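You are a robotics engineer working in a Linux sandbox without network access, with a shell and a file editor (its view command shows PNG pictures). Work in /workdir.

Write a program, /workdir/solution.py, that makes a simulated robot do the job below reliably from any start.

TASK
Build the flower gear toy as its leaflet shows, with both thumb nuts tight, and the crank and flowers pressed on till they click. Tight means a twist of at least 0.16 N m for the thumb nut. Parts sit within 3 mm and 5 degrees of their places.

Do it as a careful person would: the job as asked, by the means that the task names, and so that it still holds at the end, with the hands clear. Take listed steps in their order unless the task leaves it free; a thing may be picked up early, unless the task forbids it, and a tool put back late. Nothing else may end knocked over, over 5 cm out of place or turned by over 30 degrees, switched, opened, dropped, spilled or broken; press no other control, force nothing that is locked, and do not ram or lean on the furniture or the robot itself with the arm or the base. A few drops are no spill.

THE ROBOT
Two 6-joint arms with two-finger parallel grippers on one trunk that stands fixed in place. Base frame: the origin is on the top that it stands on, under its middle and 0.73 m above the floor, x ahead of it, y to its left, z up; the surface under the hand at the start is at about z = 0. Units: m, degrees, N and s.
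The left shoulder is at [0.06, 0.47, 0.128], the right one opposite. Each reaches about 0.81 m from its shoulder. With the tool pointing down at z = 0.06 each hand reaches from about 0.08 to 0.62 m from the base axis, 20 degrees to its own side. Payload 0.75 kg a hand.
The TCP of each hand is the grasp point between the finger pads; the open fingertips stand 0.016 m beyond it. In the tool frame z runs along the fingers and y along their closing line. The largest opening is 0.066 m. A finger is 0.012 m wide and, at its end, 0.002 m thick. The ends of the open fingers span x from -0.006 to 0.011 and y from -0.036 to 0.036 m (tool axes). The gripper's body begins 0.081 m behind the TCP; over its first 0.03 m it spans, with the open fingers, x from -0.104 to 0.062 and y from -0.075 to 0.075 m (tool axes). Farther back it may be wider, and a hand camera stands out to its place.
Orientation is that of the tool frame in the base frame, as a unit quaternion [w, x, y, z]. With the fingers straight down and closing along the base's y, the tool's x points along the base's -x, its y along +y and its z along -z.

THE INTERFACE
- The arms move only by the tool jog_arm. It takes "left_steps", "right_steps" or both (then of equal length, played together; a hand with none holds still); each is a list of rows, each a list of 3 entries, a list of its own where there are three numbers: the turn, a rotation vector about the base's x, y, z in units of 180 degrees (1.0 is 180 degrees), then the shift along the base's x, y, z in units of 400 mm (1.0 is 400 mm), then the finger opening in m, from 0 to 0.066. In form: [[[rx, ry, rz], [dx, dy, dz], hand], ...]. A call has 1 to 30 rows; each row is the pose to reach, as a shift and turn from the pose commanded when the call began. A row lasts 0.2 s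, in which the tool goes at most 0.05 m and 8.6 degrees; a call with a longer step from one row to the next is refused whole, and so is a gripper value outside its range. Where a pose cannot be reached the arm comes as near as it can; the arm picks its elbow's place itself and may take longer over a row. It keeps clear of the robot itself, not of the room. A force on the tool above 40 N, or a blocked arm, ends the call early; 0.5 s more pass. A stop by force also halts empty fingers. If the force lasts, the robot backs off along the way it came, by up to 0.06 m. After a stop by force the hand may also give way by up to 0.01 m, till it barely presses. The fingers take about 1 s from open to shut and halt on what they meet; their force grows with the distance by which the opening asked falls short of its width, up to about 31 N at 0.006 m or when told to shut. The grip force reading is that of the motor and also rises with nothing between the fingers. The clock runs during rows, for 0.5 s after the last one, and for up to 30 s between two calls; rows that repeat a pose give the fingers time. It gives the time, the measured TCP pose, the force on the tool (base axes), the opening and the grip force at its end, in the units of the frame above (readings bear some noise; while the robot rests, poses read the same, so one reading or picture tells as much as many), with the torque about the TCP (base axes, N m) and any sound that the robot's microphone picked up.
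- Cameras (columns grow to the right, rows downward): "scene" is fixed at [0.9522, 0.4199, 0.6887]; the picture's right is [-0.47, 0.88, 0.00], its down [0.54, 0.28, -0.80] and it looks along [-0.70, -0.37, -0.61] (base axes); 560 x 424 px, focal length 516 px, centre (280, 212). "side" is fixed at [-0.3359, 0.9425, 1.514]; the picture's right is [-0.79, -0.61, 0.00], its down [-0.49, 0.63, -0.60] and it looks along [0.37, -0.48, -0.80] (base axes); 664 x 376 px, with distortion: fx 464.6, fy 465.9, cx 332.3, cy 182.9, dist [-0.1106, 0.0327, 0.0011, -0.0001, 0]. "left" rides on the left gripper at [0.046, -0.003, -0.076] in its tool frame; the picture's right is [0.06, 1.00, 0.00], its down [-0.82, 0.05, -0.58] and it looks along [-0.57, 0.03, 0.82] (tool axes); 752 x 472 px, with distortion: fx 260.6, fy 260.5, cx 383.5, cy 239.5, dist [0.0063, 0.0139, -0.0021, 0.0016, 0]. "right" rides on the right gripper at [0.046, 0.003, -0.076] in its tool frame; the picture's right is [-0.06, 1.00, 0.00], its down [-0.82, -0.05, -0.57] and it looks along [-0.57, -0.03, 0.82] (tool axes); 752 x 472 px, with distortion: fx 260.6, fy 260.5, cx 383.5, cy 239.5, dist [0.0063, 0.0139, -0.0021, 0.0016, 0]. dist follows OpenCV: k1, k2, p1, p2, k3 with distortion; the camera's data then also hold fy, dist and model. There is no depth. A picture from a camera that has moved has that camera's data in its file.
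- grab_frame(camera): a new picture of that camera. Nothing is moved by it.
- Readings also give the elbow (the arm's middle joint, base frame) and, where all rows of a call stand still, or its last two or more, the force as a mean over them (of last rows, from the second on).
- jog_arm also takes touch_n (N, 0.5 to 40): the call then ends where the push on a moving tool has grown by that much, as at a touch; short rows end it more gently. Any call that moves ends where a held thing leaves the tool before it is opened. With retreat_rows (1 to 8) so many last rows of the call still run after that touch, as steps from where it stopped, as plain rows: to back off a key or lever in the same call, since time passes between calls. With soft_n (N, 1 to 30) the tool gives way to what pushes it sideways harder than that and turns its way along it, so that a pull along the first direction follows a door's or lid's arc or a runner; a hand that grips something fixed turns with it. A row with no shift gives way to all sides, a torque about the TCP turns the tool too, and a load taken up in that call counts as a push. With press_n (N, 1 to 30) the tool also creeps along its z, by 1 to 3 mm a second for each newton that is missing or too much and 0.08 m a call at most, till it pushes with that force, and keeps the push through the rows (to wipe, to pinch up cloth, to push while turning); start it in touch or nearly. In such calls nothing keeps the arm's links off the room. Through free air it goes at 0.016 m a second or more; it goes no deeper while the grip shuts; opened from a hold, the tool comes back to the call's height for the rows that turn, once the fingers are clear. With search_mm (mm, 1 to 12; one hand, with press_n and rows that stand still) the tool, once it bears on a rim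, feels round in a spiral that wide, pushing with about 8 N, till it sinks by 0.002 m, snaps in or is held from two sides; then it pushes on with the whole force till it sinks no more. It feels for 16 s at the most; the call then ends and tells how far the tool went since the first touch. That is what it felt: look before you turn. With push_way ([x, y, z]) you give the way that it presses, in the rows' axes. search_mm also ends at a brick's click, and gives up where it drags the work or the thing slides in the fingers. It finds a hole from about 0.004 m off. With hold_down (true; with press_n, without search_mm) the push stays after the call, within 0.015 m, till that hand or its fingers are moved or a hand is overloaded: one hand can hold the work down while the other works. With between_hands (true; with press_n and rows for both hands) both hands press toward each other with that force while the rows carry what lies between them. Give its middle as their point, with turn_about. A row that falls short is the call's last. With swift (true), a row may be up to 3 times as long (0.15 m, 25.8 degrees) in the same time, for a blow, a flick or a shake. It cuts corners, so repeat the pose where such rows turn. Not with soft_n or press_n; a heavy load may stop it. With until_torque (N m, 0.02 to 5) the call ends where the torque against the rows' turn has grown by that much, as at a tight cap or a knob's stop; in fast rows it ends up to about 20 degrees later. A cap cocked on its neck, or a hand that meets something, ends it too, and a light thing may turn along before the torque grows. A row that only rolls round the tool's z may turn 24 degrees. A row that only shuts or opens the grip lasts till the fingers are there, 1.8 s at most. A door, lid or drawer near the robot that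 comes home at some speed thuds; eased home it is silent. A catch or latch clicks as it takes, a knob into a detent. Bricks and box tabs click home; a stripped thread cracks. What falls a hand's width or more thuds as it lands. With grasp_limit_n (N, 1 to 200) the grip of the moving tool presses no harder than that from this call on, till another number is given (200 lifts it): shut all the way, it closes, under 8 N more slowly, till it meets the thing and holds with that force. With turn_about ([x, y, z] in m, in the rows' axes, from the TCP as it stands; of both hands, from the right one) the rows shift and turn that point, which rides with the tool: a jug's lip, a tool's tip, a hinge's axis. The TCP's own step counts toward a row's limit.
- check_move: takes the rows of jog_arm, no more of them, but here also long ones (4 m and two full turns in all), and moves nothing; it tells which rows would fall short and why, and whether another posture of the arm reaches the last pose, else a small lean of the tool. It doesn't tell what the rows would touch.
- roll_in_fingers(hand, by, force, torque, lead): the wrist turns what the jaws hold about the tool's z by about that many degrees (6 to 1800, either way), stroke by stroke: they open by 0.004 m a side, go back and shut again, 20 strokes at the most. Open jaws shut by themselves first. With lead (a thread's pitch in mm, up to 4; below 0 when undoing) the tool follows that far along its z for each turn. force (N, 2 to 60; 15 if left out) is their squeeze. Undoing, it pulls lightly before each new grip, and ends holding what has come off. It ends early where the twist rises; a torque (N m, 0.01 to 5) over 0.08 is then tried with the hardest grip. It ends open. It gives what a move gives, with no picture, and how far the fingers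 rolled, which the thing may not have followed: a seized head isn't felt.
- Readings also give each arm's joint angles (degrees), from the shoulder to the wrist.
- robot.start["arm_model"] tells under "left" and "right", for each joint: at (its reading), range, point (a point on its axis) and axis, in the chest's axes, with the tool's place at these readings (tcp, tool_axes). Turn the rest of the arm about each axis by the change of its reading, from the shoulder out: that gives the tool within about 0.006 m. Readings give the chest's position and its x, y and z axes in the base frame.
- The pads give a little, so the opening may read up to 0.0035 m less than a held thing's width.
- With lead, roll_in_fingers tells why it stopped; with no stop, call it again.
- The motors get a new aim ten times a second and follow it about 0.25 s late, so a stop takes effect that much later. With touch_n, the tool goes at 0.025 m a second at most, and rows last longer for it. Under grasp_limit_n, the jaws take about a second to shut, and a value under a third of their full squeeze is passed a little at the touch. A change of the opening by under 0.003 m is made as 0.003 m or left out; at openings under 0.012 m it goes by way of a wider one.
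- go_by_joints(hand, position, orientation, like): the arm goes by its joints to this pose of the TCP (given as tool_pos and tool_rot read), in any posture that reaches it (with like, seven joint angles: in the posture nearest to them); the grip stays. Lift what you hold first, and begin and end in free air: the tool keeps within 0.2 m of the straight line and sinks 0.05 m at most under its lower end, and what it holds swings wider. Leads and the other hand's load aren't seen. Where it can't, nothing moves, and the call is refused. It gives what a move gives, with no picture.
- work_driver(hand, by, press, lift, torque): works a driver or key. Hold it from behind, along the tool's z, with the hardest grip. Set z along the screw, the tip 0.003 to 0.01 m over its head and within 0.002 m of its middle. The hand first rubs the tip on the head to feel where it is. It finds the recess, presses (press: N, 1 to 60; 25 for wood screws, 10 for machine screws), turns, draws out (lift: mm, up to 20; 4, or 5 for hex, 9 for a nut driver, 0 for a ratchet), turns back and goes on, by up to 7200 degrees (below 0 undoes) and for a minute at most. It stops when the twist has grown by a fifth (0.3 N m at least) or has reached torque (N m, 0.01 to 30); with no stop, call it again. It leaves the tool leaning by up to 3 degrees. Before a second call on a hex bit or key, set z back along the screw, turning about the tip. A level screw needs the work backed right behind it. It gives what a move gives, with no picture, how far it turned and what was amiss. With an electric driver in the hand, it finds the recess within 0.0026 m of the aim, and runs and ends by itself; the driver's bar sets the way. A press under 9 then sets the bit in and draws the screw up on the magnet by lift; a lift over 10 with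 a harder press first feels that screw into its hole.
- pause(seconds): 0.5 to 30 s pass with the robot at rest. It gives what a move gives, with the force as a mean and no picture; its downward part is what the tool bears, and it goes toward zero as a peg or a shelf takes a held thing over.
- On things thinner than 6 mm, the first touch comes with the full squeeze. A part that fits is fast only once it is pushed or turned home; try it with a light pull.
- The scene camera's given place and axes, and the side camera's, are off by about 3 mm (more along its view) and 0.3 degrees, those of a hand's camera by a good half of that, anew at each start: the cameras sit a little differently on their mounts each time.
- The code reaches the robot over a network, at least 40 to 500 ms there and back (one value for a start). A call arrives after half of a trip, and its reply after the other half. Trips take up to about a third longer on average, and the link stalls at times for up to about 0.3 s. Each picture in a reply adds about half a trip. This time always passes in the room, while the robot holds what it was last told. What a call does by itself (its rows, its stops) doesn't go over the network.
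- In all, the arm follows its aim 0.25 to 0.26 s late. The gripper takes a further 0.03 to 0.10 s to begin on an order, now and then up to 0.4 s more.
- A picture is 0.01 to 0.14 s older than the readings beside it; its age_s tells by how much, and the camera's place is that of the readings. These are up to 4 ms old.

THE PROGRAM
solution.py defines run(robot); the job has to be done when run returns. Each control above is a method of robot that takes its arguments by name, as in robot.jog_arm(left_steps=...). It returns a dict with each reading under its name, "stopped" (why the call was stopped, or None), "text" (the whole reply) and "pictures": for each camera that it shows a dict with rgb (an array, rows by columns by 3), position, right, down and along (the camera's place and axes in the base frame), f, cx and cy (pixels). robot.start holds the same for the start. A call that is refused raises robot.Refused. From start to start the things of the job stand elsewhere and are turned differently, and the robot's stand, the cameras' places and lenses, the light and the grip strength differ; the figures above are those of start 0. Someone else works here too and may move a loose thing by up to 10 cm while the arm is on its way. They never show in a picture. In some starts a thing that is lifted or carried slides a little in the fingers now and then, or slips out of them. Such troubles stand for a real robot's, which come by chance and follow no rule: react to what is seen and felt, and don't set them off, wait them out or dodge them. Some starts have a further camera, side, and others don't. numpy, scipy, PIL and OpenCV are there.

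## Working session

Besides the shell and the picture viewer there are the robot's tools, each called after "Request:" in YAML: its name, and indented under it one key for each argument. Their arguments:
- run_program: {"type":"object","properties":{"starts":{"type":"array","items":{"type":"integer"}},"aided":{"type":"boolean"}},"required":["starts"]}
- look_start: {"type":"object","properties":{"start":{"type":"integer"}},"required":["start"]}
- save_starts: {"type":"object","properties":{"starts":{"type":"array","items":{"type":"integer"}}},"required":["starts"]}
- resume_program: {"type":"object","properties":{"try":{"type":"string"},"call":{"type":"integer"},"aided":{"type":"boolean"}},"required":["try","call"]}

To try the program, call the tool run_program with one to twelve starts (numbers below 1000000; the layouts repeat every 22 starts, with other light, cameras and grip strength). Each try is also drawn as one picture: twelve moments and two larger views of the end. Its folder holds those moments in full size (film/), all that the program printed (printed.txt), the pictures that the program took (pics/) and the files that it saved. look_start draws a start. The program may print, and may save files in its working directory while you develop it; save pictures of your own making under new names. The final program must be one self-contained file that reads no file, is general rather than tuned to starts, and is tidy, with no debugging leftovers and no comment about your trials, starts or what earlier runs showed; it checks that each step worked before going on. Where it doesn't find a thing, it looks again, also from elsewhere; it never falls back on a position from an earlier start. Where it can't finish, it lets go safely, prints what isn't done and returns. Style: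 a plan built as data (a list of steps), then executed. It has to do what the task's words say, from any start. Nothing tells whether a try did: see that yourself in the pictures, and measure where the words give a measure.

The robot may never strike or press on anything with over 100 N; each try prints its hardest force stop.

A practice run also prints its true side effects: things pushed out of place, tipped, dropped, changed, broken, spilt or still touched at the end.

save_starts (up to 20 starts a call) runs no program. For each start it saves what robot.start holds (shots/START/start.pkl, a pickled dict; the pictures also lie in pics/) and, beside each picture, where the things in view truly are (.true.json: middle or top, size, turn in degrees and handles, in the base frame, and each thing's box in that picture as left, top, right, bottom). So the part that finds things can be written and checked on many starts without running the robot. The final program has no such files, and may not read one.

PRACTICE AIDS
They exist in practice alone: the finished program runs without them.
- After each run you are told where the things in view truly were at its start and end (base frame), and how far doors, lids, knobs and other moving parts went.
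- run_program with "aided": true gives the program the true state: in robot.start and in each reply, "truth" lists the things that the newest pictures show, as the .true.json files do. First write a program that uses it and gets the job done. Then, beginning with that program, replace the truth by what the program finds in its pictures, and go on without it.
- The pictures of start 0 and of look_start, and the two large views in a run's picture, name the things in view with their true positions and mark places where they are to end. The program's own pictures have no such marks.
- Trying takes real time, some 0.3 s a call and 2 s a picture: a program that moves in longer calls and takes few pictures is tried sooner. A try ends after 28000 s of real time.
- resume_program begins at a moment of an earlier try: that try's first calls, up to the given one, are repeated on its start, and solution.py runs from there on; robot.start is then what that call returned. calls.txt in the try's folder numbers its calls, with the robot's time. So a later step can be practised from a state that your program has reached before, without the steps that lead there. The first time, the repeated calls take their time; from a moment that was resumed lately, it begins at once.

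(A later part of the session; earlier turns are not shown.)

```bash
cd /workdir; cat src/k_job.py
```

```text
from j_crew import *


# ---------------------------------------------------------------- both hands: handling the parts

# A part's pose in the base when it is home, how high above that it meets its counterpart, and the number of turns
# about its axis that do as well.
Seat = namedtuple("Seat", "frame entry choices")
LYING = np.r_[2.0, 2.0, 0.7, 2 * DEG, 2 * DEG, 3 * DEG]
HELD = np.r_[1.5, 0.3, 1.0, 1 * DEG, 3 * DEG, 3 * DEG]
SLACK, WOUND_BACK, WOUND_UP, TIGHT = 3.5, -105 * DEG, 158 * DEG, 0.3


class Guess:
    """Where an opening truly is, beside its measured place, in view of the misses so far."""

    def __init__(self):
        self.places = np.stack(np.meshgrid(*[np.arange(-3.6, 3.7, 0.3)] * 2, [0.0]), -1).reshape(-1, 3)
        self.odds = 1 / (1 + (self.places ** 2).sum(1) / 2) ** 3

    def chances(self, landing, catch):
        return 1 / (1 + (((self.places - landing * [1, 1, 0]) ** 2).sum(-1) / catch ** 2) ** 2)

    def best(self):
        return self.places[np.argmax(self.chances(self.places[:, None], 1.2) @ self.odds)]

    def missed(self, landing):
        self.odds = self.odds * (1 - 0.85 * self.chances(landing, 1.0))


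class Crew(Scouts):
    def pick(self, hand, part, leg):
        """Takes a part, and lifts it clear."""
        part.put(part.local @ inverse(part.frame) @ leg.start, part.anchor)
        part.failed.append(leg.start @ leg.grip.tool)
        hand.travel(backed(part.frame @ leg.grip.tool), leg.opening[0])
        view = hand.look()
        if part.tint:
            frame, agrees = hand.study(view, part, LYING, 8)
            log("  before", "%.2f" % agrees, show(twist_between(part.frame, frame)))  #dbg
            if agrees < PLAUSIBLE:
                part.put(None)
                raise Trouble(f"the {part.name} is not where it was")
            part.leave(frame)
        target = part.frame @ leg.grip.tool
        hand.slide(backed(target, 16), target)
        missed = twist_between(np.eye(4), inverse(target) @ hand.tool)
        hand.squeeze(0)
        log("  grasp", show(missed), "width", hand.width, leg.grip.hold.width)  #dbg
        if not leg.grip.hold.width - 3.6 < hand.width < leg.grip.hold.width + 2:
            raise Trouble(f"the fingers did not close on the {part.name}")
        grasp = leg.grip.tool @ nudged(np.eye(4), missed * [1, 0, 1, 0, 1, 1])
        hand.held, hand.in_hand, hand.leg = part, inverse(grasp), leg
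        if part.kind is STRIP:
            self.survey.known.discard("strip")
        hand.slide(shifted(hand.tool, 22 * Z), step=4.0)

    def study_held(self, hand, spreads=HELD):
        """Takes a picture, and measures in it how the held part sits in the fingers."""
        view = hand.look()
        if hand.held.kind is not AXLE:
            frame, agrees = hand.study(view, hand.held, spreads, 6, hand.tool @ pose(PAD - 4 * Z))
            log("  held", "%.2f" % agrees, show(twist_between(hand.in_hand, inverse(hand.tool) @ frame)))  #dbg
            if agrees > 0.2:
                hand.in_hand = inverse(hand.tool) @ frame
                hand.carry()

    def release(self, hand, opening):
        hand.squeeze(opening)
        hand.held = None
        hand.slide(backed(hand.tool), step=6.0)

    def lay(self, hand, part, leg):
        """Lays the held part down, and sees how it has come to rest."""
        floor = placed(leg.end, part.kind.shape.points)[:, 2].min()  #dbg
        hand.travel(shifted(leg.end, 20 * Z) @ inverse(hand.in_hand))
        self.study_held(hand)
        hand.dip(shifted(leg.end, 0.5 * Z) @ inverse(hand.in_hand), 3.0)
        log("  laid at", placed(part.frame, part.kind.shape.points)[:, 2].min() - floor, hand.reply[hand.hand + "_force"])  #dbg
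        self.release(hand, leg.opening[1] + 4)
        spot, view = part.middle, hand.look()
        frame, agrees = hand.study(view, part, LYING, 6)
        log("  lies", "%.2f" % agrees, show(twist_between(part.frame, frame)))  #dbg
        part.leave(frame)
        if agrees < SURE:
            part.put(None)
            self.find_at([part], [view], spot)

    def bring(self, part, seat, fitters=SIDE, leaning=4.0):
        """Carries a part, changing the grip as needed, till a hand holds it ready for its seat."""
        for hand in self.hands.values():
            if hand.held is part:
                return hand, hand.leg, seat._replace(frame=seat.frame @ flat_pose(0, 0, yaw_of(inverse(self.survey.frame("base") @ seat.frame) @ hand.leg.end)))
        for legs in range(6):
            if part.local is None:
                self.find(part)
            goals = self.survey.frame("base") @ seat.frame @ spins(seat.choices)
            leg = Planner(self.bench, part, goals, fitters, leaning, 4.0 + 3 * legs).first_leg()
            if leg is None:
                raise Trouble(f"the {part.name} cannot be grasped")
            log(" leg", leg.hand, "hold", leg.grip.hold.width, "from", leg.start[:3, 3], describe(leg.start @ leg.grip.tool), "to", leg.end[:3, 3], describe(leg.end @ leg.grip.tool), leg.opening)  #dbg
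            hand = self.use(leg.hand)
            self.pick(hand, part, leg)
            if leg.outcome is None:
                return hand, leg, seat._replace(frame=inverse(self.survey.frame("base")) @ leg.end)
            self.lay(hand, part, leg)
        raise Trouble(f"the {part.name} could not be turned the right way up")

    def over_seat(self, hand, seat, height, beside=0):
        return shifted(self.survey.frame("base") @ seat.frame, height * Z + beside) @ inverse(hand.in_hand)

    def off_seat(self, part, seat):
        return twist_between(self.survey.frame("base") @ seat.frame, part.frame)

    def engage(self, hand, seat, depth=5.0):
        """Lowers the held part till it has entered this deep. After a miss it lifts it, looks, and tries beside."""
        part, guess, drift = hand.held, Guess(), 0 * Z
        hand.travel(self.over_seat(hand, seat, seat.entry + 22))
        self.study_held(hand)
        for _ in range(12):
            aim = guess.best()
            hand.slide(self.over_seat(hand, seat, seat.entry + 12, aim - drift), step=3.0)
            self.study_held(hand, HELD / 2)
            hand.dip(self.over_seat(hand, seat, seat.entry - 3, aim - drift), 5.0)
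            log("  peck", aim[:2], show(self.off_seat(part, seat)), hand.reply[hand.hand + "_force"])  #dbg
            if 2.5 < seat.entry - self.off_seat(part, seat)[2] < depth:
                hand.send([hand.bearing(part.frame[:3, 3], 13.0)] * 3)
                log("  bear", show(self.off_seat(part, seat)), hand.reply[hand.hand + "_force"])  #dbg
            landing = self.off_seat(part, seat)[:3]
            self.survey.doubt("base", 0.4, 0.15 * DEG)
            if seat.entry - landing[2] > depth:
                return
            guess.missed(landing)
            drift = drift + 0.3 * (landing - aim) * [1, 1, 0]
        raise Trouble(f"the {part.name} does not go into its place")

    def lower(self, hand, seat, twist):
        """Takes the engaged part down to its seat. Where it catches, it is twisted to and fro by this angle."""
        part = hand.held
        for swing in (0, 0, twist, 1.5 * twist):
            off = self.off_seat(part, seat)
            beside, height = off[:3] * [0.7, 0.7, 0], max(off[2] - 5, 0)
            swings = [shifted(self.survey.frame("base") @ seat.frame @ flat_pose(0, 0, side * swing), height * Z + beside)
                      @ inverse(hand.in_hand) for side in (1, -1) if swing]
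            if swings:
                hand.slide(*swings, step=2.0)
            hand.dip(self.over_seat(hand, seat, -1.0, beside), 4.0)
            log("  down", show(self.off_seat(part, seat)), hand.reply[hand.hand + "_force"])  #dbg
            self.survey.doubt("base", 0.5, 0.2 * DEG)
            if self.off_seat(part, seat)[2] < SLACK:
                return
        raise Trouble(f"the {part.name} does not go down")

    def leave_seated(self, hand, seat, opening):
        """Lets go of the seated part, and looks whether it is in its place."""
        part = hand.held
        hand.relax()
        self.release(hand, opening)
        part.put(seat.frame, "base")
        frame, agrees = hand.study(hand.look(), part, LYING * [0.5, 0.5, 3, 1, 1, 1], 5)
        log("  seated", "%.2f" % agrees, show(twist_between(self.survey.frame("base") @ seat.frame, frame)))  #dbg
        if part.tint:
            part.put(inverse(self.survey.frame("base")) @ frame, "base")

    def mount(self, part, seat, twist):
        hand, leg, seat = self.bring(part, seat)
        self.engage(hand, seat)
        self.lower(hand, seat, twist)
        self.leave_seated(hand, seat, leg.opening[1])

    def fit_axle(self, colour):
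        self.mount(self.parts[f"{colour} axle"], Seat(pose((HOLES[colour], AXLE_LINE, 10)), 14, 24), 5 * DEG)

    def fit_gear(self, colour):
        """Its teeth are turned to fall between those of the neighbours that are there."""
        order = list(HOLES)
        neighbours = [other for other in order if abs(order.index(other) - order.index(colour)) == 1
                      and self.parts[f"{other} gear"].anchor == "base"]
        phase = np.angle(sum(-np.exp(-1j * TEETH[other] * yaw_of(self.parts[f"{other} gear"].local)) for other in neighbours))
        seat = Seat(flat_pose(HOLES[colour], AXLE_LINE, phase / TEETH[colour], BASE_TOP), 20, TEETH[colour])
        self.mount(self.parts[f"{colour} gear"], seat, 7 * DEG)

    def fit_strip(self):
        self.mount(self.parts["strip"], Seat(pose((0, AXLE_LINE, POST_TOP)), STUD_TOP - POST_TOP, 1), 0.7 * DEG)

    def start_nut(self, side):
        """Sets a nut on its stud with the wrist wound back, and gives it the first turn."""
        part = self.parts[f"{side} nut"]
        seat = Seat(pose((POSTS[side], AXLE_LINE, NUT_SEAT)), STUD_TOP - NUT_SEAT, 12)
        hand, leg, seat = self.bring(part, seat, [side], 400.0)
        rolled = -SIDE[side] * hand.joints_for(self.over_seat(hand, seat, 0))[5]
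        seat = seat._replace(frame=seat.frame @ flat_pose(0, 0, rolled - WOUND_BACK))
        for _ in range(3):
            self.engage(hand, seat, 1.3)
            before = self.off_seat(part, seat)[2]
            if hand.roll(WOUND_UP, 12.0, until_torque=0.15):
                hand.reset_aim()
            height = self.off_seat(part, seat)[2]
            log("  first turn", before, height, hand.rolled / DEG)  #dbg
            if hand.rolled > WOUND_UP - 10 * DEG and height < min(THREAD_LENGTH + 0.3, before - 0.3):
                break
            hand.roll(WOUND_BACK - 10 * DEG, 12.0)
        else:
            raise Trouble(f"the {part.name} does not take the thread")
        hand.relax()
        hand.squeeze(leg.opening[1])
        hand.held = None
        part.put(shifted(seat.frame, (THREAD_LENGTH - 0.75 * THREAD_PITCH) * Z), "base")
        hand.roll(WOUND_BACK)
        if not self.see_nut(hand, part):
            part.put(None)
            raise Trouble(f"the {part.name} did not stay on its stud")

    def see_nut(self, hand, part):
        """Measures how high a nut stands on its stud. Tells whether it was seen there."""
        self.survey.doubt("base", 1.5, 0.5 * DEG)
        view = hand.look()
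        part.put(inverse(self.survey.frame("base")) @ best_spin(NUT, part.frame, [view], []), "base")
        frame, agrees = hand.study(view, part, np.r_[0.4, 0.4, 1.0, 1 * DEG, 1 * DEG, 10 * DEG], 6)
        log("  nut", "%.2f" % agrees, part.local[2, 3] - NUT_SEAT, frame[2, 3] - NUT_SEAT)  #dbg
        if agrees > PLAUSIBLE:
            part.local[2, 3] = frame[2, 3]
        return agrees > PLAUSIBLE

    def wrench(self, hand):
        """Winds the wrist up, little by little, against a nut that has stopped. Tells whether it bore the twist."""
        twists = [0.0]
        while len(twists) < 16 and np.mean(twists[-2:]) < TIGHT and hand.rolled < WOUND_UP + 5 * DEG:
            hand.roll(-SIDE[hand.hand] * hand.aim[5] + 1.0 * DEG)
            twists.append(hand.twist)
        log("   twists", np.array(twists), hand.rolled / DEG)  #dbg
        return np.mean(twists[-2:]) >= TIGHT

    def tighten_nut(self, side):
        """Runs a nut down stroke by stroke, the last of the way slowly, and tries its twist."""
        part, hand, hold = self.parts[f"{side} nut"], self.use(side), NUT.holds[0]
        for _ in range(16):
            axes = turn_onto(hand.tool[:3, 2], -Z) @ hand.tool[:3, :3]
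            hand.slide(pose(part.frame[:3, 3] + (hold.centre[2] + PAD[2] - hold.reach) * Z, axes), step=1.0)
            hand.relax(0)
            quick = min(WOUND_BACK + (part.local[2, 3] - NUT_SEAT - 0.9) / THREAD_PITCH * 2 * np.pi, WOUND_UP)
            stopped = quick > WOUND_BACK + 30 * DEG and hand.roll(quick, until_torque=0.15)
            if not stopped and quick < WOUND_UP:
                stopped = hand.roll(WOUND_UP - 10 * DEG, 4.0, until_torque=0.1)
            part.local[2, 3] -= THREAD_PITCH * (hand.rolled - WOUND_BACK) / (2 * np.pi)
            log("  stroke", hand.rolled / DEG, stopped, "%.2f" % hand.twist, hand.width)  #dbg
            tight = (stopped or hand.twist > 0.17) and self.wrench(hand)
            hand.squeeze(hold.width + 8)
            if stopped:
                hand.reset_aim()
            hand.roll(WOUND_BACK)
            self.see_nut(hand, part)
            if tight and part.local[2, 3] > NUT_SEAT + 1.2:
                raise Trouble(f"the {part.name} binds above its seat")
            if tight:
                return hand.slide(backed(hand.tool), step=6.0)
        raise Trouble(f"the {part.name} does not get tight")

    def press(self, hand, point, most):
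        """Bears down on a point harder and harder till there is a click, and eases off. Tells whether there was one."""
        for aim in [hand.bearing(point, force) for force in range(14, most + 1, 4)]:
            if hand.clicked:
                break
            if hand.send([aim] * 4):
                hand.reset_aim()
                break
            log("  press", hand.clicked, hand.tool[:3, 3], hand.reply[hand.hand + "_force"], hand.width)  #dbg
        hand.relax()
        return hand.clicked

    def set_cap(self, name, colour):
        """Sets a flower or the crank on a gear's spigot. If it is held about its middle, it is pressed on at once."""
        part = self.parts[name]
        hand, leg, seat = self.bring(part, Seat(pose((HOLES[colour], AXLE_LINE, HUB_TOP)), SPIGOT_TOP - HUB_TOP, 24))
        hand.clicked = False
        self.engage(hand, seat, 4.0)
        part.fast = hand.clicked or leg.grip.hold.centre[0] == 0 and self.press(hand, part.frame[:3, 3], 30)
        log("  pressed", show(self.off_seat(part, seat)))  #dbg
        self.leave_seated(hand, seat, leg.opening[1])

    def fingertip_pose(self, point):
        """The handiest way to set one corner of the shut fingertips on a point: the side, and the tool's pose."""
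        tools = np.array([pose(point - axes @ (corner, 0, PAD[2]), axes) for yaw in range(0, 360, 15)
                          for pitch, corner in ((-6, FINGER[0, 1]), (6, FINGER[0, 2])) for axes in [hanging(yaw * DEG, pitch * DEG)]])
        fingers, solids = hand_points(0), self.bench.near(point, 200)
        room = np.array([clearance(placed(tool, fingers[fingers[:, 2] < 8]), solids, 5.0) for tool in tools])
        costs = np.array([ease(side, self.survey.offsets(side), tools, 2.0) + 0.3 * (5 - room) ** 2 for side in SIDE])
        side, best = np.unravel_index(np.argmin(costs), costs.shape)
        log("  tip", list(SIDE)[side], describe(tools[best]), room[best], costs.min())  #dbg
        return list(SIDE)[side], tools[best]

    def click_cap(self, name):
        """Presses a flower or the crank home with the shut fingertips, unless it has clicked."""
        part = self.parts[name]
        if part.fast:
            return
        top = 100 * Z * (1 - part.kind.shape.first_hit(100 * Z, np.zeros((1, 3)))[0])
        side, tool = self.fingertip_pose(placed(part.frame, top))
        hand, tool = self.use(side), inverse(part.frame) @ tool
        hand.clicked = False
        hand.travel(shifted(part.frame @ tool, 25 * Z), 0)
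        hand.look()
        hand.slide(shifted(part.frame @ tool, 10 * Z), step=3.0)
        hand.dip(part.frame @ tool, 3.0)
        log("  tips", show(twist_between(part.frame @ tool, hand.tool)))  #dbg
        part.fast = self.press(hand, placed(part.frame, top), 42)
        log("  tips", show(twist_between(part.frame @ tool, hand.tool)))  #dbg
        hand.slide(shifted(hand.tool, 30 * Z), step=6.0)
        self.survey.doubt("base", 0.5, 0.2 * DEG)
        if not part.fast:
            raise Trouble(f"the {name} did not click")

    def fit_cap(self, name, colour):
        if self.parts[name].anchor != "base":
            self.set_cap(name, colour)
        self.click_cap(name)

    def fit_sign(self):
        self.mount(self.parts["sign"], Seat(pose((*SLOT.mean(0), BASE_TOP - SLOT_DEPTH)), SLOT_DEPTH, 1), 1 * DEG)

    def recover(self):
        """Brings the hands clear after a trouble. A part that can be taken anew is put back where it lay."""
        for hand in self.hands.values():
            hand.relax()
            if hand.held and hand.width < 0.3 * hand.leg.grip.hold.width:
                hand.held.put(None)
                hand.held = None
            if hand.tool[2, 3] < CRUISE - 40:
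                if not hand.held:
                    hand.squeeze(hand.width + 8)
                hand.slide(shifted(hand.tool, 30 * Z) if hand.held else backed(hand.tool), step=6.0)
            if hand.held and hand.held.tint:
                self.lay(hand, hand.held, hand.leg._replace(end=hand.leg.start, opening=hand.leg.opening[::-1]))

    def do(self, action, *details):
        """Carries out one step of the plan, with new tries after troubles."""
        for attempt in range(6):
            try:
                if attempt:
                    self.recover()
                return getattr(self, action)(*details)
            except (Trouble, self.robot.Refused) as trouble:
                print(f"{action} {details}: {trouble}")
                log("TROUBLE", action, details, "call", self.robot.calls, trouble)  #dbg
        raise Trouble("it was tried six times")


PLAN = ([("survey_table",)] + [("fit_axle", colour) for colour in HOLES]
        + [("fit_gear", colour) for colour in ("red", "blue", "green", "yellow", "pink")] + [("fit_strip",)]
        + [(action, side) for side in ("right", "left") for action in ("start_nut", "tighten_nut")]
        + [("fit_cap", f"{colour} flower", colour) for colour in ("blue", "red", "yellow", "pink")]
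        + [("fit_cap", "crank", "green"), ("fit_sign",)])
```

```bash
cd /workdir; cat src/j_crew.py src/i_plan.py
```

```text
from i_plan import *


# ---------------------------------------------------------------- both hands: looking over the table

# Places (x, y on the hand's own side, z), yaws and pitches of the tool.
SETTLING_LOOKS = [((290, 60, 190), 0, 0), ((270, 20, 130), -50, 10), ((280, 60, 110), 30, -10), ((240, 120, 120), -100, 0)]
OVERVIEW = [((360, 150, 190), 0, 15), ((280, 200, 190), 0, 0), ((170, 130, 190), 0, 0), ((170, 330, 190), 0, 0),
            ((280, 330, 190), 0, 0), ((370, 330, 190), 0, 0), ((300, 450, 190), 0, 0)]
FIXTURE_REGIONS = {"base": (285, 0), "strip": (397, 0), "gear board": (310, 300), "flower board": (310, -345)}
SURE, PLAUSIBLE = 0.48, 0.33


class Scouts:
    def __init__(self, robot):
        self.robot, self.bench = robot, Bench()
        self.survey, self.parts = self.bench.survey, self.bench.parts
        self.hands = {side: Hand(robot, side, self.bench) for side in SIDE}
        self.busy = "left"

    def use(self, side):
        """This side's hand, with the other one out of its way."""
        for other in self.hands.values():
            if other.hand != side:
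                self.park(other)
        self.busy = side
        return self.hands[side]

    def park(self, hand):
        if length(twist_between(hand.tool, parked(hand.hand))[:3]) > 30:
            hand.travel(parked(hand.hand))

    def seek_fixture(self, view, name, near, span, yaws):
        """Seeks a fixture in a picture. Where the find does not fit, all stays as it was."""
        kept = self.survey.state.copy(), self.survey.cover.copy(), set(self.survey.known)
        self.survey.search(view, name, near, span, yaws)
        view.fits = self.survey.locate(view, sorted(self.survey.known), self.bench.covered(view))
        log("found", name, view.fits.get(name), self.survey.state[self.survey.slots[name]])  #dbg
        if not view.fits.get(name):
            self.survey.state, self.survey.cover, self.survey.known = kept

    def look_from(self, hand, place, yaw, pitch):
        """One picture of the table from above. Fixtures that are not yet known, or have been moved, are sought in it."""
        side = SIDE[hand.hand]
        hand.travel(pose(np.multiply(place, (1, side, 1)), hanging(side * yaw * DEG, pitch * DEG)), OPEN)
        view = hand.look()
        for name, near in FIXTURE_REGIONS.items():
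            known = name in self.survey.known
            frame = self.survey.frame(name) if known else flat_pose(*near, -90 * DEG)
            shown = view.shows(placed(frame, FIXTURES[name].points)).mean()
            wanted = not view.fits.get(name) and (known or not self.bench.seen_parts())
            if wanted and shown > (0.4 if name in ("base", "strip") else 0.7) and abs(view.eye[1] - frame[1, 3]) < 160:
                span, swing = (110, 30) if known else (70, 14)
                self.seek_fixture(view, name, frame[:2, 3], span, yaw_of(frame) + np.arange(-swing, swing + 1, 2) * DEG)
        view.pin = self.survey.pinned(view.pose)
        white = table_white(view, self.survey)
        if white is not None:
            self.bench.whites[hand.hand].append(white)
        return view

    def survey_table(self):
        """Finds the arms' errors, the fixtures, the leaflet and every part."""
        for hand in self.hands.values():
            hand.reset_aim()
        views = []
        for side in SIDE:
            hand = self.use(side)
            hand.travel(pose((290, 60 * SIDE[side], 110), hanging(0)))
            for opening in (20.0, OPEN):
                hand.squeeze(opening)
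                self.survey.seat_camera(Arm.look(hand))
            views += [self.look_from(hand, *station) for station in SETTLING_LOOKS + OVERVIEW]
        if set(FIXTURES) - self.survey.known:
            raise Trouble("not found: " + ", ".join(set(FIXTURES) - self.survey.known))
        for view in views:
            local, anchor = view.pin
            view.pose = self.survey.frame(anchor) @ local if anchor else local
        for colour, place in zip(HOLES, AXLE_STORE):
            self.parts[f"{colour} axle"].put(pose(place), "gear board")
        self.parts["sign"].put(pose(SIGN_STORE), "flower board")
        self.parts["strip"].put(pose(REST_TOP * Z), "strip")
        self.bench.others["rest"] = (REST, self.survey.frame("strip"))
        self.bench.others["leaflet"] = (LEAFLET, find_leaflet(views, self.bench.solids()[:3] + [(STRIP.bulk, self.parts["strip"].frame)]))
        self.find_parts(views)
        nuts = [self.parts[f"{side} nut"] for side in POSTS]
        if all(nut.local is not None for nut in nuts) and nuts[0].middle[1] < nuts[1].middle[1]:
            for nut, frame in zip(nuts, (nuts[1].frame, nuts[0].frame)):
                nut.leave(frame)

    def close_views(self, spot, count=3, yaws=np.arange(0, 360, 20) * DEG):
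        """Pictures of a spot from nearby, from sides as far apart as the arm and the room allow."""
        side = "left" if spot[1] > 0 else "right"
        hand, tools = self.use(self.busy if abs(spot[1]) < 100 else side), []
        for yaw in yaws:
            eye = spot + 150 * (np.cos(30 * DEG) * Z - np.sin(30 * DEG) * heading(yaw))
            axes = hanging(yaw, 15 * DEG)
            tools.append(pose(eye - axes @ CAMERA_SEAT[hand.hand][:3, 3], axes))
        costs = ease(hand.hand, self.survey.offsets(hand.hand), np.array(tools), 0)
        costs[[clearance(placed(tool, hand_points(OPEN)), self.bench.solids()) < 12 for tool in tools]] = np.inf
        chosen = []
        while len(chosen) < count and np.isfinite(costs.min()):
            chosen.append(np.argmin(costs))
            costs = costs + 8 * np.maximum(1 - np.abs(wrapped(yaws - yaws[chosen[-1]])) / (110 * DEG), 0)
        views = []
        for index in sorted(chosen, key=lambda k: hand.joints_for(tools[k])[5]):
            hand.travel(tools[index], OPEN)
            views.append(hand.look())
        return views

    def inspect(self, part, guesses, *details):
        """The part's pose by close pictures, starting from each of these guesses, and how well they agree with it."""
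        views, screens = self.close_views(part.middle, 2, *details), self.bench.near(part.middle, 50, part)
        frames = [refine(part.kind.shape, best_spin(part.kind, part.frame @ guess, views, screens), views, 5, screens)
                  for guess in guesses]
        return max(((frame, agreement(part.kind.shape, frame, views, screens)) for frame in frames), key=lambda result: result[1])

    def missing(self, tint):
        return [part for part in self.parts.values() if part.tint == tint and part.local is None]

    def find_at(self, parts, views, spot):
        """Puts down the one of these parts that lies at a spot, if one does. Closer pictures are added to the views."""
        worth, part, frame = self.bench.identify(parts, views, spot)
        if worth < SURE:
            views += self.close_views(spot)
            worth, part, frame = self.bench.identify(parts, views, spot)
        if worth < SURE:
            worth, part, frame = self.bench.identify(parts, views, spot, thorough=True)
        log("spot", spot, "%.2f" % worth, part and part.name, frame is not None and (placed(frame, part.kind.shape.middle), round(angle_between(frame[:3, 2], Z) / DEG)))  #dbg
        if worth > PLAUSIBLE:
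            part.leave(frame)

    def find_parts(self, views):
        """Seeks every coloured part whose place is not known."""
        for tint in TINTS:
            tried = [placed(self.survey.frame("base"), (u, AXLE_LINE, 30)) for u in POSTS.values()]
            while self.missing(tint) and len(tried) < 8:
                leaflet, stand = self.bench.others["leaflet"]
                spots = [spot for spot in coloured_spots(views, self.bench.masks(views, tint), (70, 570), (-610, 610))
                         if all(length((spot - other)[:2]) > 20 for other in tried)
                         and not (leaflet.depths(placed(inverse(stand), spot - np.outer((-6, 25, 60, 100), X))) > 0).any()]
                if not spots:
                    break
                tried.append(spots[0])
                self.find_at(self.missing(tint), views, spots[0])

    def find(self, part):
        """Seeks a part that is not where it was, on the whole table."""
        views = []
        for side in sorted(SIDE, key=lambda side: side != self.busy):
            views += [self.look_from(self.use(side), *station) for station in SETTLING_LOOKS[:1] + OVERVIEW]
            self.find_parts(views)
            if part.local is not None:
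                return
        raise Trouble(f"the {part.name} was not found")
from h_bench import *


# ---------------------------------------------------------------- choosing grips, and places to change them

Grip = namedtuple("Grip", "tool hold cost")
Leg = namedtuple("Leg", "hand grip start end opening outcome")
PITCHES = np.r_[np.arange(-170, 181, 10), 45, -45, 135, -135] * DEG
STEEPEST, BACK_OFF, HOVER = 57 * DEG, 30.0, 45.0
SPARE_PLACES = ((165, 0), (150, 190), (150, -190), (310, 290), (310, -320))


def spins(count):
    return np.array([flat_pose(0, 0, k * 2 * np.pi / count) for k in range(count)])


def backed(tool, distance=BACK_OFF):
    return shifted(tool, -distance * tool[:3, 2])


def grips_of(kind, known={}):
    """The poses of the tool, in the part's frame, at which only the pads touch the part."""
    if id(kind) not in known:
        known[id(kind)] = []
        for rank, hold in enumerate(kind.holds):
            points = hand_points(hold.width + 2)
            for line in hold.lines if hold.width < OPEN - 5 else ():
                for pitch in PITCHES:
                    axes = hanging(line - np.pi / 2, pitch)
                    tool = pose(hold.centre - axes @ (hold.across, 0, PAD[2] - hold.reach), axes)
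                    if all(kind.shape.depths(placed(backed(tool, back), points)).max() < -0.3 for back in (0, 8, 16)):
                        known[id(kind)].append(Grip(tool, hold, 0.5 * rank))
    return known[id(kind)]


def ease(hand, offsets, tools, leaning):
    """A cost for each of many poses of the tool: for its lean, and for joints near their ends; infinite out of reach."""
    tilts = np.arccos(np.clip(-tools[..., 2, 2], -1, 1))
    costs, fair = np.full(tilts.shape, np.inf), (tilts < STEEPEST) & (np.abs(tools[..., 2, 1]) < 0.6)
    there = tools[fair]
    before, above = there.copy(), there.copy()
    before[:, :3, 3] -= BACK_OFF * there[:, :3, 2]
    above[:, 2, 3] += HOVER
    joints = backward(hand, np.array([there, before, above])) - offsets
    spare = margins(joints).min(0) / DEG
    cost = (np.square(np.maximum(16 - spare, 0) / 12).sum(1) + 0.15 * joints[0, :, 5] ** 2 + 3 * there[:, 2, 1] ** 2
            + leaning * (tilts[fair] / (30 * DEG)) ** 2)
    costs[fair] = np.where((spare > 1).all(1), cost, np.inf)
    return costs


class Planner:
    """Finds the cheapest chain of carries that brings a part to one of its goal poses."""

    def __init__(self, bench, part, goals, fitters, leaning, leg_cost):
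        self.bench, self.part, self.kind, self.leg_cost = bench, part, part.kind, leg_cost
        self.grips, self.solids = grips_of(part.kind), bench.solids(part)
        self.goals, self.fitters, self.leaning = goals, fitters, leaning

    def resting(self, place, axes):
        return pose(np.r_[(place - axes @ self.kind.shape.middle)[:2], place[2] - (self.kind.shape.points @ axes[2]).min()], axes)

    def spare_places(self):
        """Free level places near the handy ones."""
        radius = self.kind.shape.radius + 12
        disc = lifted(np.r_[circle(radius, corners=16), circle(radius * 0.6, corners=12), circle(radius * 0.25, corners=4)], 0)
        shifts = sorted(((x, y, 0) for x in range(-75, 76, 15) for y in range(-105, 106, 15)), key=length)
        for handy in SPARE_PLACES:
            for place in np.array(shifts, float) + np.r_[handy, 0]:
                place[2] = max(self.bench.floors(place, -radius))
                if place[2] <= BOARD_TOP and clearance(disc + place + 5 * Z, self.solids) > 4.5 and not any(
                        length((part.middle - place)[:2]) < radius + part.kind.shape.radius + 10
                        for part in self.bench.seen_parts(self.part) if part.kind is not STRIP):
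                    yield place
                    break

    def stops(self):
        """Ways to lay the part down: the poses to let go at, the poses that it may then be taken from."""
        headings = spins(12)[:, :3, :3]
        for place in self.spare_places():
            if self.kind.steady is not None:
                standing = [self.resting(place, axes) for axes in spins(24)[:, :3, :3]]
                leaning = [self.resting(place, axes @ turn(X * tilt)) for axes in headings
                           for tilt in (self.kind.steady, -self.kind.steady) if tilt]
                yield standing + leaning, standing
            for rest in self.kind.rests:
                for axes in headings:
                    lying = self.resting(place, axes @ turn(X * rest)) @ spins(2 - self.kind.folds % 2)
                    yield lying, lying

    def table(self, frames, leaning=1.0, hands=SIDE):
        """The costs by pose of the part, hand and grip."""
        tools = np.array(frames)[:, None] @ np.array([grip.tool for grip in self.grips])
        return np.stack([ease(hand, self.bench.survey.offsets(hand), tools, leaning) + (0 if hand in hands else np.inf)
                         for hand in SIDE], 1)

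    def poor_sight(self):
        """The costs by goal and grip for fingers that hide the base's ends or, leaning back, the part."""
        axes = self.goals[:, None, :3, :3] @ np.array([grip.tool[:3, :3] for grip in self.grips])
        return 1.5 * (axes[..., 1] @ self.bench.survey.frame("base")[:3, 1]) ** 4 + 4 * np.maximum(axes[..., 2, 0], 0)

    def room(self, hand, tool, width, gaps):
        """The widest opening at which the hand has room at this pose, and a cost for how little that is."""
        _, joints, _ = forward(hand, backward(hand, tool))
        forearm = joints[2] + np.linspace(0, 1, 8)[:, None] * (joints[4] - joints[2])
        if clearance(forearm, self.solids, 50) < 45:
            return width, np.inf
        results = []
        for gap in gaps:
            points = hand_points(min(width + 2 * gap, OPEN))
            points = np.concatenate([placed(at, points) for at in (tool, backed(tool, 10), backed(tool), shifted(tool, 20 * Z))])
            free = clearance(points, self.solids, 5.0)
            cost = 0.15 * max(4 - free, 0) ** 2 + 2 * max(1.2 - free, 0) ** 2 + 0.3 * (gaps[0] - gap)
            results.append((cost if free > -0.3 else np.inf, min(width + 2 * gap, OPEN)))
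            if free >= 3:
                break
        return min(results)[::-1]

    def chain(self, stops, limit=np.inf):
        """The first carry of the cheapest chain by way of these stops."""
        takes = [self.part.frame @ spins(self.kind.folds)] + [taken for _, taken in stops]
        leaves = [left for left, _ in stops] + [self.goals]
        frames = [np.concatenate(group) for group in (takes, leaves)]
        taken_from, left_at = (np.repeat(np.arange(len(group)) + first, [len(poses) for poses in group])
                               for group, first in ((takes, 0), (leaves, 1)))
        costs = [self.table(frames[0]) + [grip.cost for grip in self.grips] + self.leg_cost,
                 np.concatenate([self.table(left) for left in leaves[:-1]] + [self.table(self.goals, self.leaning, self.fitters)])]
        costs[1][-len(self.goals):] += self.poor_sight()[:, None]
        tools = frames[0][taken_from == 0][:, None] @ np.array([grip.tool for grip in self.grips])
        for tool in self.part.failed:
            alike = (np.abs(tools - tool)[..., :3, :3].max((2, 3)) < 0.3) & (np.abs(tools - tool)[..., :3, 3].max(2) < 8)
            costs[0][taken_from == 0] += 3.0 * alike[:, None]
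        openings = {}
        for _ in range(1500):
            picks, places = (np.minimum.reduceat(cost, np.flatnonzero(np.diff(np.r_[-1, stop]))) for cost, stop
                             in zip(costs, (taken_from, left_at)))
            to_go = np.r_[np.full(len(picks), np.inf), 0]
            for _ in range(4):
                to_go[:-1] = (picks + (places + to_go[1:, None, None]).min(0)).min((1, 2))
            if to_go[0] >= limit:
                return None
            onward, stop, steps = places + to_go[1:, None, None], 0, []
            while stop < len(picks):
                hand, grip = np.unravel_index(np.argmin(picks[stop] + onward.min(0)), picks.shape[1:])
                following = 1 + np.argmin(onward[:, hand, grip])
                for end, (stops_of, here) in enumerate(((taken_from, stop), (left_at, following))):
                    steps.append((end, np.argmin(np.where(stops_of == here, costs[end][:, hand, grip], np.inf)), hand, grip))
                stop = following
            unchecked = [step for step in steps if step not in openings]
            for end, row, hand, grip in unchecked:
                openings[end, row, hand, grip], cost = self.room(list(SIDE)[hand], frames[end][row] @ self.grips[grip].tool,
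                                                                 self.grips[grip].hold.width, (4.0, 2.5) if end else (6.5, 4.5, 3.0))
                costs[end][row, hand, grip] += cost
            if not unchecked:
                (_, start, hand, grip), (_, end, _, _) = steps[:2]
                log("  plan %.1f" % to_go[0], len(steps) // 2, "legs, checks", len(openings))  #dbg
                outcome = None if len(steps) == 2 else takes[left_at[end]][0]
                return Leg(list(SIDE)[hand], self.grips[grip], frames[0][start], frames[1][end],
                           (openings[steps[0]], openings[steps[1]]), outcome)
        return None

    def way_down(self, hand, grip):
        """Where a hand can lay down what it holds by this grip, and its opening there; None if nowhere."""
        frames = np.array([frame for left, _ in self.stops() for frame in left]).reshape(-1, 4, 4)
        costs = ease(hand, self.bench.survey.offsets(hand), frames @ grip.tool, 1.0)
        for index in np.argsort(costs)[:np.isfinite(costs).sum()]:
            opening, cost = self.room(hand, frames[index] @ grip.tool, grip.hold.width, (4.0, 2.5))
            if cost < 3:
                return frames[index], opening
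        return None

    def first_leg(self):
        return self.chain([], 2 * self.leg_cost) or self.chain(list(self.stops()))
```

```bash
cd /workdir; cat src/h_bench.py src/f_arm.py
```

```text
from g_parts import *


# ---------------------------------------------------------------- what stands on the table

class Trouble(Exception):
    """Something that was tried did not work."""


class Part:
    """A part of the toy. Its pose is kept in the frame of the fixture that it sits in, if any."""

    def __init__(self, survey, name, kind, tint=None):
        self.survey, self.name, self.kind, self.tint = survey, name, kind, tint
        self.anchor = self.local = None
        self.fast, self.failed = False, []

    def put(self, local, anchor=None):
        self.local, self.anchor = local, anchor

    def leave(self, frame):
        self.put(*self.survey.pinned(frame, ("gear board", "flower board")))

    @property
    def frame(self):
        return self.survey.frame(self.anchor) @ self.local if self.anchor else self.local

    @property
    def middle(self):
        return placed(self.frame, self.kind.shape.middle)


class Bench:
    """The fixtures and parts as last seen."""

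    def __init__(self):
        self.survey = Survey()
        kinds = ([(f"{colour} axle", AXLE, None) for colour in HOLES] + [(f"{colour} gear", GEARS[colour], colour) for colour in HOLES]
                 + [(f"{colour} flower", FLOWER, colour) for colour in HOLES if colour != "green"]
                 + [(f"{side} nut", NUT, "yellow") for side in POSTS]
                 + [("crank", CRANK, "green"), ("sign", SIGN, None), ("strip", STRIP, None)])
        self.parts = {name: Part(self.survey, name, kind, tint) for name, kind, tint in kinds}
        self.others = {"robot": (ROBOT_FEET, np.eye(4))}
        self.whites = {hand: [] for hand in SIDE}

    def seen_parts(self, *but):
        return [part for part in self.parts.values() if part.local is not None and part not in but]

    def fixtures(self):
        return [(SCENERY[name], self.survey.frame(name)) for name in sorted(self.survey.known - {"strip"})]

    def solids(self, *but):
        return self.fixtures() + list(self.others.values()) + [(part.kind.bulk, part.frame) for part in self.seen_parts(*but)]

    def near(self, place, reach, *but):
        return [(shape, frame) for shape, frame in self.solids(*but) if -shape.depths(placed(inverse(frame), [place]))[0] < reach]

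    def floors(self, place, reach):
        """The heights of the table and of the flat tops within reach of a place."""
        return [0.0] + [FIXTURES[name].top for name in self.survey.known
                        if (np.abs(placed(inverse(self.survey.frame(name)), place)[:2]) < np.array(FIXTURES[name].size) / 2 + reach).all()]

    def covered(self, view):
        """Where the fingers or the parts hide the fixtures in a picture."""
        hidden = np.zeros_like(view.blind)
        for part in self.seen_parts():
            for corners in part.kind.bulk.corners if part.anchor != "strip" else ():
                view.paint(hidden, placed(part.frame, corners))
        return view.blind | cv2.dilate(hidden, np.ones((7, 7)))

    def masks(self, views, tint, with_glare=False):
        """The patches of this tint that no known part accounts for."""
        masks = []
        for view in views:
            taken = np.zeros_like(view.blind)
            for part in self.seen_parts():
                for corners in part.kind.bulk.corners if part.tint == tint else ():
                    view.paint(taken, placed(part.frame, corners))
            white = np.median(self.whites[view.hand] or [np.ones(3)], 0)
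            masks.append(tinted(view, tint, white, with_glare) & (1 - cv2.dilate(taken, np.ones((3, 3)))))
        return masks

    def identify(self, parts, views, spot, thorough=False):
        """Which of these parts (of one tint) lies at a spot: the merit, the part and its pose."""
        around = spot + lifted(circle(12, corners=4), 0)
        views = sorted((view for view in views if view.shows(around).all()), key=lambda view: length(view.eye - spot))[:4]
        if len(views) < 2:
            return 0.0, None, None
        masks, floors, solids = self.masks(views, parts[0].tint, True), self.floors(spot, 20), self.near(spot, 50)
        kinds = {id(part.kind): part for part in reversed(parts)}
        results = [(*recognise(part.kind, views, masks, spot, floors, solids, thorough), part) for part in kinds.values()]
        worth, frame, part = max(results, key=lambda result: result[0])
        return worth, part, frame


# ---------------------------------------------------------------- a hand at work

CRUISE = 150.0


def parked(hand):
    return pose((230, 340 * SIDE[hand], 210), hanging(0))


class Hand(Arm):
    def __init__(self, robot, hand, bench):
        super().__init__(robot, hand, bench.survey)
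        self.bench = bench
        self.held = self.in_hand = self.leg = self.seat = None

    def take(self, reply):
        super().take(reply)
        self.carry()

    def carry(self):
        if getattr(self, "held", None):
            self.held.put(self.tool @ self.in_hand)

    def look(self, strain=1.0):
        """A picture, placed by the fixtures in it."""
        view = super().look()
        self.survey.advance(view, strain)
        self.survey.hide_fingers(view)
        self.carry()
        blind = self.bench.covered(view)
        view.fits = self.survey.locate(view, sorted(self.survey.known), blind)
        if view.fits.get("base") is False:
            self.survey.doubt("base", 3.0, 1 * DEG)
            view.fits.update(self.survey.locate(view, ["base"], blind))
            log("  base again", view.fits)  #dbg
        self.carry()
        log("  look", self.robot.n - 1, {n[:6]: ok for n, ok in view.fits.items()}, round(getattr(view, "surprise", -1), 1))  #dbg
        return view

    def line(self, end, step=30.0, start=None):
        """The joints' path along a straight line of the tool, or None where it can't be reached."""
        start = self.tool if start is None else start
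        twist = twist_between(start, end)
        count = int(max(length(twist[:3]) / step, length(twist[3:]) / (6 * DEG))) + 1
        path = [self.joints_for(nudged(start, twist * (k + 1) / count)) for k in range(count)]
        return path if all((margins(joints) > -3 * DEG).all() for joints in path) else None

    def slide(self, *stations, step=5.0, grip=None):
        """Goes through these poses in straight lines."""
        lines = [self.line(end, step, start) for start, end in zip((self.tool,) + stations, stations)]
        if not all(lines):
            raise Trouble("a place is out of reach")
        self.move(sum(lines, []), grip)

    def move(self, path, grip=None):
        stopped = self.follow(path, grip)
        if stopped:
            self.reset_aim()
            raise Trouble(f"the {self.hand} arm was stopped: {stopped}")

    def dip(self, end, beyond):
        """Goes down to a pose, and beyond it by the shoulder alone, so that what is met is not scraped sideways."""
        path = self.line(end, 2.0)
        if not path:
            raise Trouble("a place is out of reach")
        lever = length((end[:3, 3] - shoulder_of(self.hand))[:2])
        self.move(path + [path[-1] + np.eye(6)[1] * depth / lever for depth in np.arange(beyond, 0, -1.7)[::-1]])

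    def body(self, width):
        """Points of the hand and of what it holds, in the tool's axes."""
        points = hand_points(width)
        return np.r_[points, placed(self.in_hand, self.held.kind.bulk.points)] if self.held else points

    def overhead(self, tool):
        """The tool's pose as near to the cruising height as its reach allows."""
        inward = unit((shoulder_of(self.hand) - tool[:3, 3]) * [1, 1, 0])
        for rise in np.linspace(max(CRUISE - tool[2, 3], 0), 0, 5):
            for back in np.linspace(0, 0.6 * rise, 4):
                above = shifted(tool, rise * Z + back * inward)
                if (margins(self.joints_for(above)) > 4 * DEG).all():
                    return above
        return tool

    def routes(self, end):
        """Paths of the joints to a pose: straight if that is short, up and across, or by way of a drawn-in posture."""
        twist = twist_between(self.tool, end)
        if length(twist[:3]) < 130 and length(twist[3:]) < 50 * DEG and self.line(end):
            yield self.line(end)
        above = self.overhead(end)
        up, down = self.line(self.overhead(self.tool)), self.line(end, start=above)
        if up and down:
            first, last, home = up[-1], self.joints_for(above), self.joints_for(parked(self.hand))
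            drawn_in = [np.r_[joints[0], home[1:5], joints[5]] for joints in (first, last)]
            for stops in ([last], [drawn_in[0], last], [drawn_in[1], last], drawn_in + [last],
                          [drawn_in[0], np.r_[last[0], home[1:5], first[5]], drawn_in[1], last]):
                yield up + [joints for a, b in zip([first] + stops, stops) for joints in joint_path(self.hand, a, b)] + down

    def travel(self, end, grip=None):
        """Goes to a pose by the first route that is free. The grip changes only in an empty hand."""
        grip = None if self.held else grip
        solids, body = self.bench.solids(self.held), self.body(max(self.width, grip or 0))

        def room(joints):
            return clearance(placed(self.survey.tool(self.hand, joints), body), solids)

        at_ends = min(room(self.joints), clearance(placed(end, body), solids)) - 1
        for needed in (min(at_ends, 10.0), min(at_ends, 3.0)):
            for path in self.routes(end):
                if all(room(a + share * (b - a)) > needed for a, b in zip([self.joints] + path, path) for share in (0.5, 1)):
                    return self.move(path, grip)
        raise Trouble("there is no free way to a place")

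    def squeeze(self, grip, **options):
        self.send([self.aim], grip, **options)

    def study(self, view, part, spreads, reach, about=None):
        """The part's pose by one more picture, from the known one, and how well the picture agrees with it."""
        screens = self.bench.near(part.middle, 50, part)
        prior = belief(part.frame, pose(part.middle) if about is None else about, spreads)
        frame = refine(part.kind.shape, part.frame, [view], reach, screens, prior)
        return frame, agreement(part.kind.shape, frame, [view], screens)
from e_survey import *


# ---------------------------------------------------------------- moving an arm

SAG = np.array([0, -0.15, -0.09, 0, -0.8, 0]) * DEG
STICK, STICK_BY_LOAD = np.array([[0.1, 0.17, 0.42, 0.15, 0.2, 0.2], [0, 0.08, 0, 0, 0, 0]]) * DEG
STIFFNESS = np.array([43.0, 265.0, 380.0, 78.0, 37.0, 10.4]) * 1000
OPEN = 66.0


def read_pose(reply, hand):
    w, x, y, z = reply[hand + "_tool_rot"]
    return pose(np.array(reply[hand + "_tool_pos"]) * 1000, Rotation.from_quat([x, y, z, w]).as_matrix())


def read_joints(reply, hand):
    """The joint angles, sharpened by the tool's reading."""
    joints = np.delete(reply[hand + "_joint angles"], 2) * DEG
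    tool, points, lines = forward(hand, joints)
    trust = 1 / np.r_[[0.08] * 3, [0.04 * DEG] * 3, [0.035 * DEG] * 6]
    rows = np.r_[jacobian(tool[:3, 3], points, lines), np.eye(6)] * trust[:, None]
    return joints + np.linalg.lstsq(rows, np.r_[twist_between(tool, read_pose(reply, hand)), np.zeros(6)] * trust,
                                    rcond=None)[0]


def sag(hand, joints):
    return SAG * gravity_load(*forward(hand, joints))


def sticking(hand, joints):
    return STICK + STICK_BY_LOAD * np.abs(gravity_load(*forward(hand, joints)))


class Arm:
    """One arm. It keeps track of its aim, which leads the soft joints by their sag and their sticking."""

    def __init__(self, robot, hand, survey):
        self.robot, self.hand, self.survey = robot, hand, survey
        self.grip, self.clicked = OPEN, False
        self.take(robot.start)
        self.aim = self.joints.copy()
        self.seats = []

    def take(self, reply):
        self.reply = reply
        self.joints = read_joints(reply, self.hand)
        self.width = reply[self.hand + "_width"] * 1000
        self.clicked |= any(sound in str(reply.get("heard")) for sound in ("snap", "click"))

    @property
    def tool(self):
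        return self.survey.tool(self.hand, self.joints)

    def joints_for(self, tool):
        return self.survey.joints_for(self.hand, tool)

    def send(self, aims, grip=None, swing=8.3, **options):
        """Plays aims (joint angles), one a row. Gives why it was stopped, or None."""
        self.grip = self.grip if grip is None else float(np.clip(grip, 0, OPEN))
        aims = [row for last, aim in zip([self.aim] + aims, aims) for row in joint_path(self.hand, last, aim, 48.0, swing)]
        for first in range(0, len(aims), 30):
            start, part = forward(self.hand, self.aim)[0], aims[first:first + 30]
            twists = [twist_between(start, forward(self.hand, aim)[0]) for aim in part]
            rows = [[list(twist[3:] / np.pi), list(twist[:3] / 400), self.grip / 1000] for twist in twists]
            self.take(self.robot.jog_arm(**{self.hand + "_steps": rows}, **options))
            self.aim = part[-1]
            if self.reply["stopped"]:
                self.aim = self.joints + sag(self.hand, self.joints)
                return self.reply["stopped"]
        return None

    def reset_aim(self):
        """Sets the aim outright, where a call has left it unknown."""
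        self.aim = self.joints + sag(self.hand, self.joints)
        aim = forward(self.hand, self.aim)[0]
        x, y, z, w = Rotation.from_matrix(aim[:3, :3]).as_quat()
        self.take(self.robot.go_by_joints(hand=self.hand, position=list(aim[:3, 3] / 1000), orientation=[w, x, y, z],
                                          like=list(np.insert(self.aim, 2, 0) / DEG)))

    def follow(self, path, grip=None, rest=1, **options):
        """Leads the joints along a path of readings."""
        last, aims = self.joints, []
        lead = self.aim - last - sag(self.hand, last)
        for joints in path:
            most = sticking(self.hand, joints)
            lead, last = np.clip(lead + 3 * (joints - last), -most, most), joints
            aims.append(joints + sag(self.hand, joints) + lead)
        return self.send(aims + aims[-1:] * rest, grip, **options)

    def bearing(self, point, force):
        """The aim that winds the joints' springs so as to push plumb down on a point. Their friction takes up about 6 N."""
        _, points, lines = forward(self.hand, self.joints + self.survey.offsets(self.hand))
        return self.joints + sag(self.hand, self.joints) - force * jacobian(point, points, lines)[2] / STIFFNESS

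    @property
    def rolled(self):
        """The last joint's angle, counted clockwise as seen along the tool."""
        return -SIDE[self.hand] * self.joints[5]

    def roll(self, angle, pace=22.0, **options):
        """Turns the last joint alone to this angle, by pace degrees a row. Gives why it was stopped, or None."""
        return self.send([np.r_[self.aim[:5], -SIDE[self.hand] * angle]], swing=pace, **options)

    def relax(self, grip=None):
        """Lets the joints' springs go slack where the arm stands."""
        self.send([self.joints + sag(self.hand, self.joints)], grip)

    @property
    def twist(self):
        """The torque with which the tool turns clockwise."""
        return float(-self.tool[:3, 2] @ self.reply[self.hand + "_moment"])

    def look(self):
        picture = self.robot.grab_frame(camera=self.hand)["pictures"][self.hand]
        camera, seat = reported_pose(picture), CAMERA_SEAT[self.hand]
        self.seats.append(twist_between(seat, inverse(read_pose(self.reply, self.hand)) @ camera))
        self.joints = backward(self.hand, camera @ inverse(nudged(seat, np.mean(self.seats, 0))))
        return View(self.hand, picture, self.joints, self.width)


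def joint_path(hand, start, end, stride=40.0, swing=7.0):
    """Steps straight through the joints' space, none too long for a row."""
    count = 1
    while True:
        path = [start + (end - start) * k / count for k in range(count + 1)]
        tools = [forward(hand, joints)[0] for joints in path]
        twists = np.array([twist_between(a, b) for a, b in zip(tools, tools[1:])])
        over = max(np.linalg.norm(twists[:, :3], axis=1).max() / stride, np.linalg.norm(twists[:, 3:], axis=1).max() / (swing * DEG))
        if over <= 1:
            return path[1:]
        count = max(count + 1, int(count * over))
```

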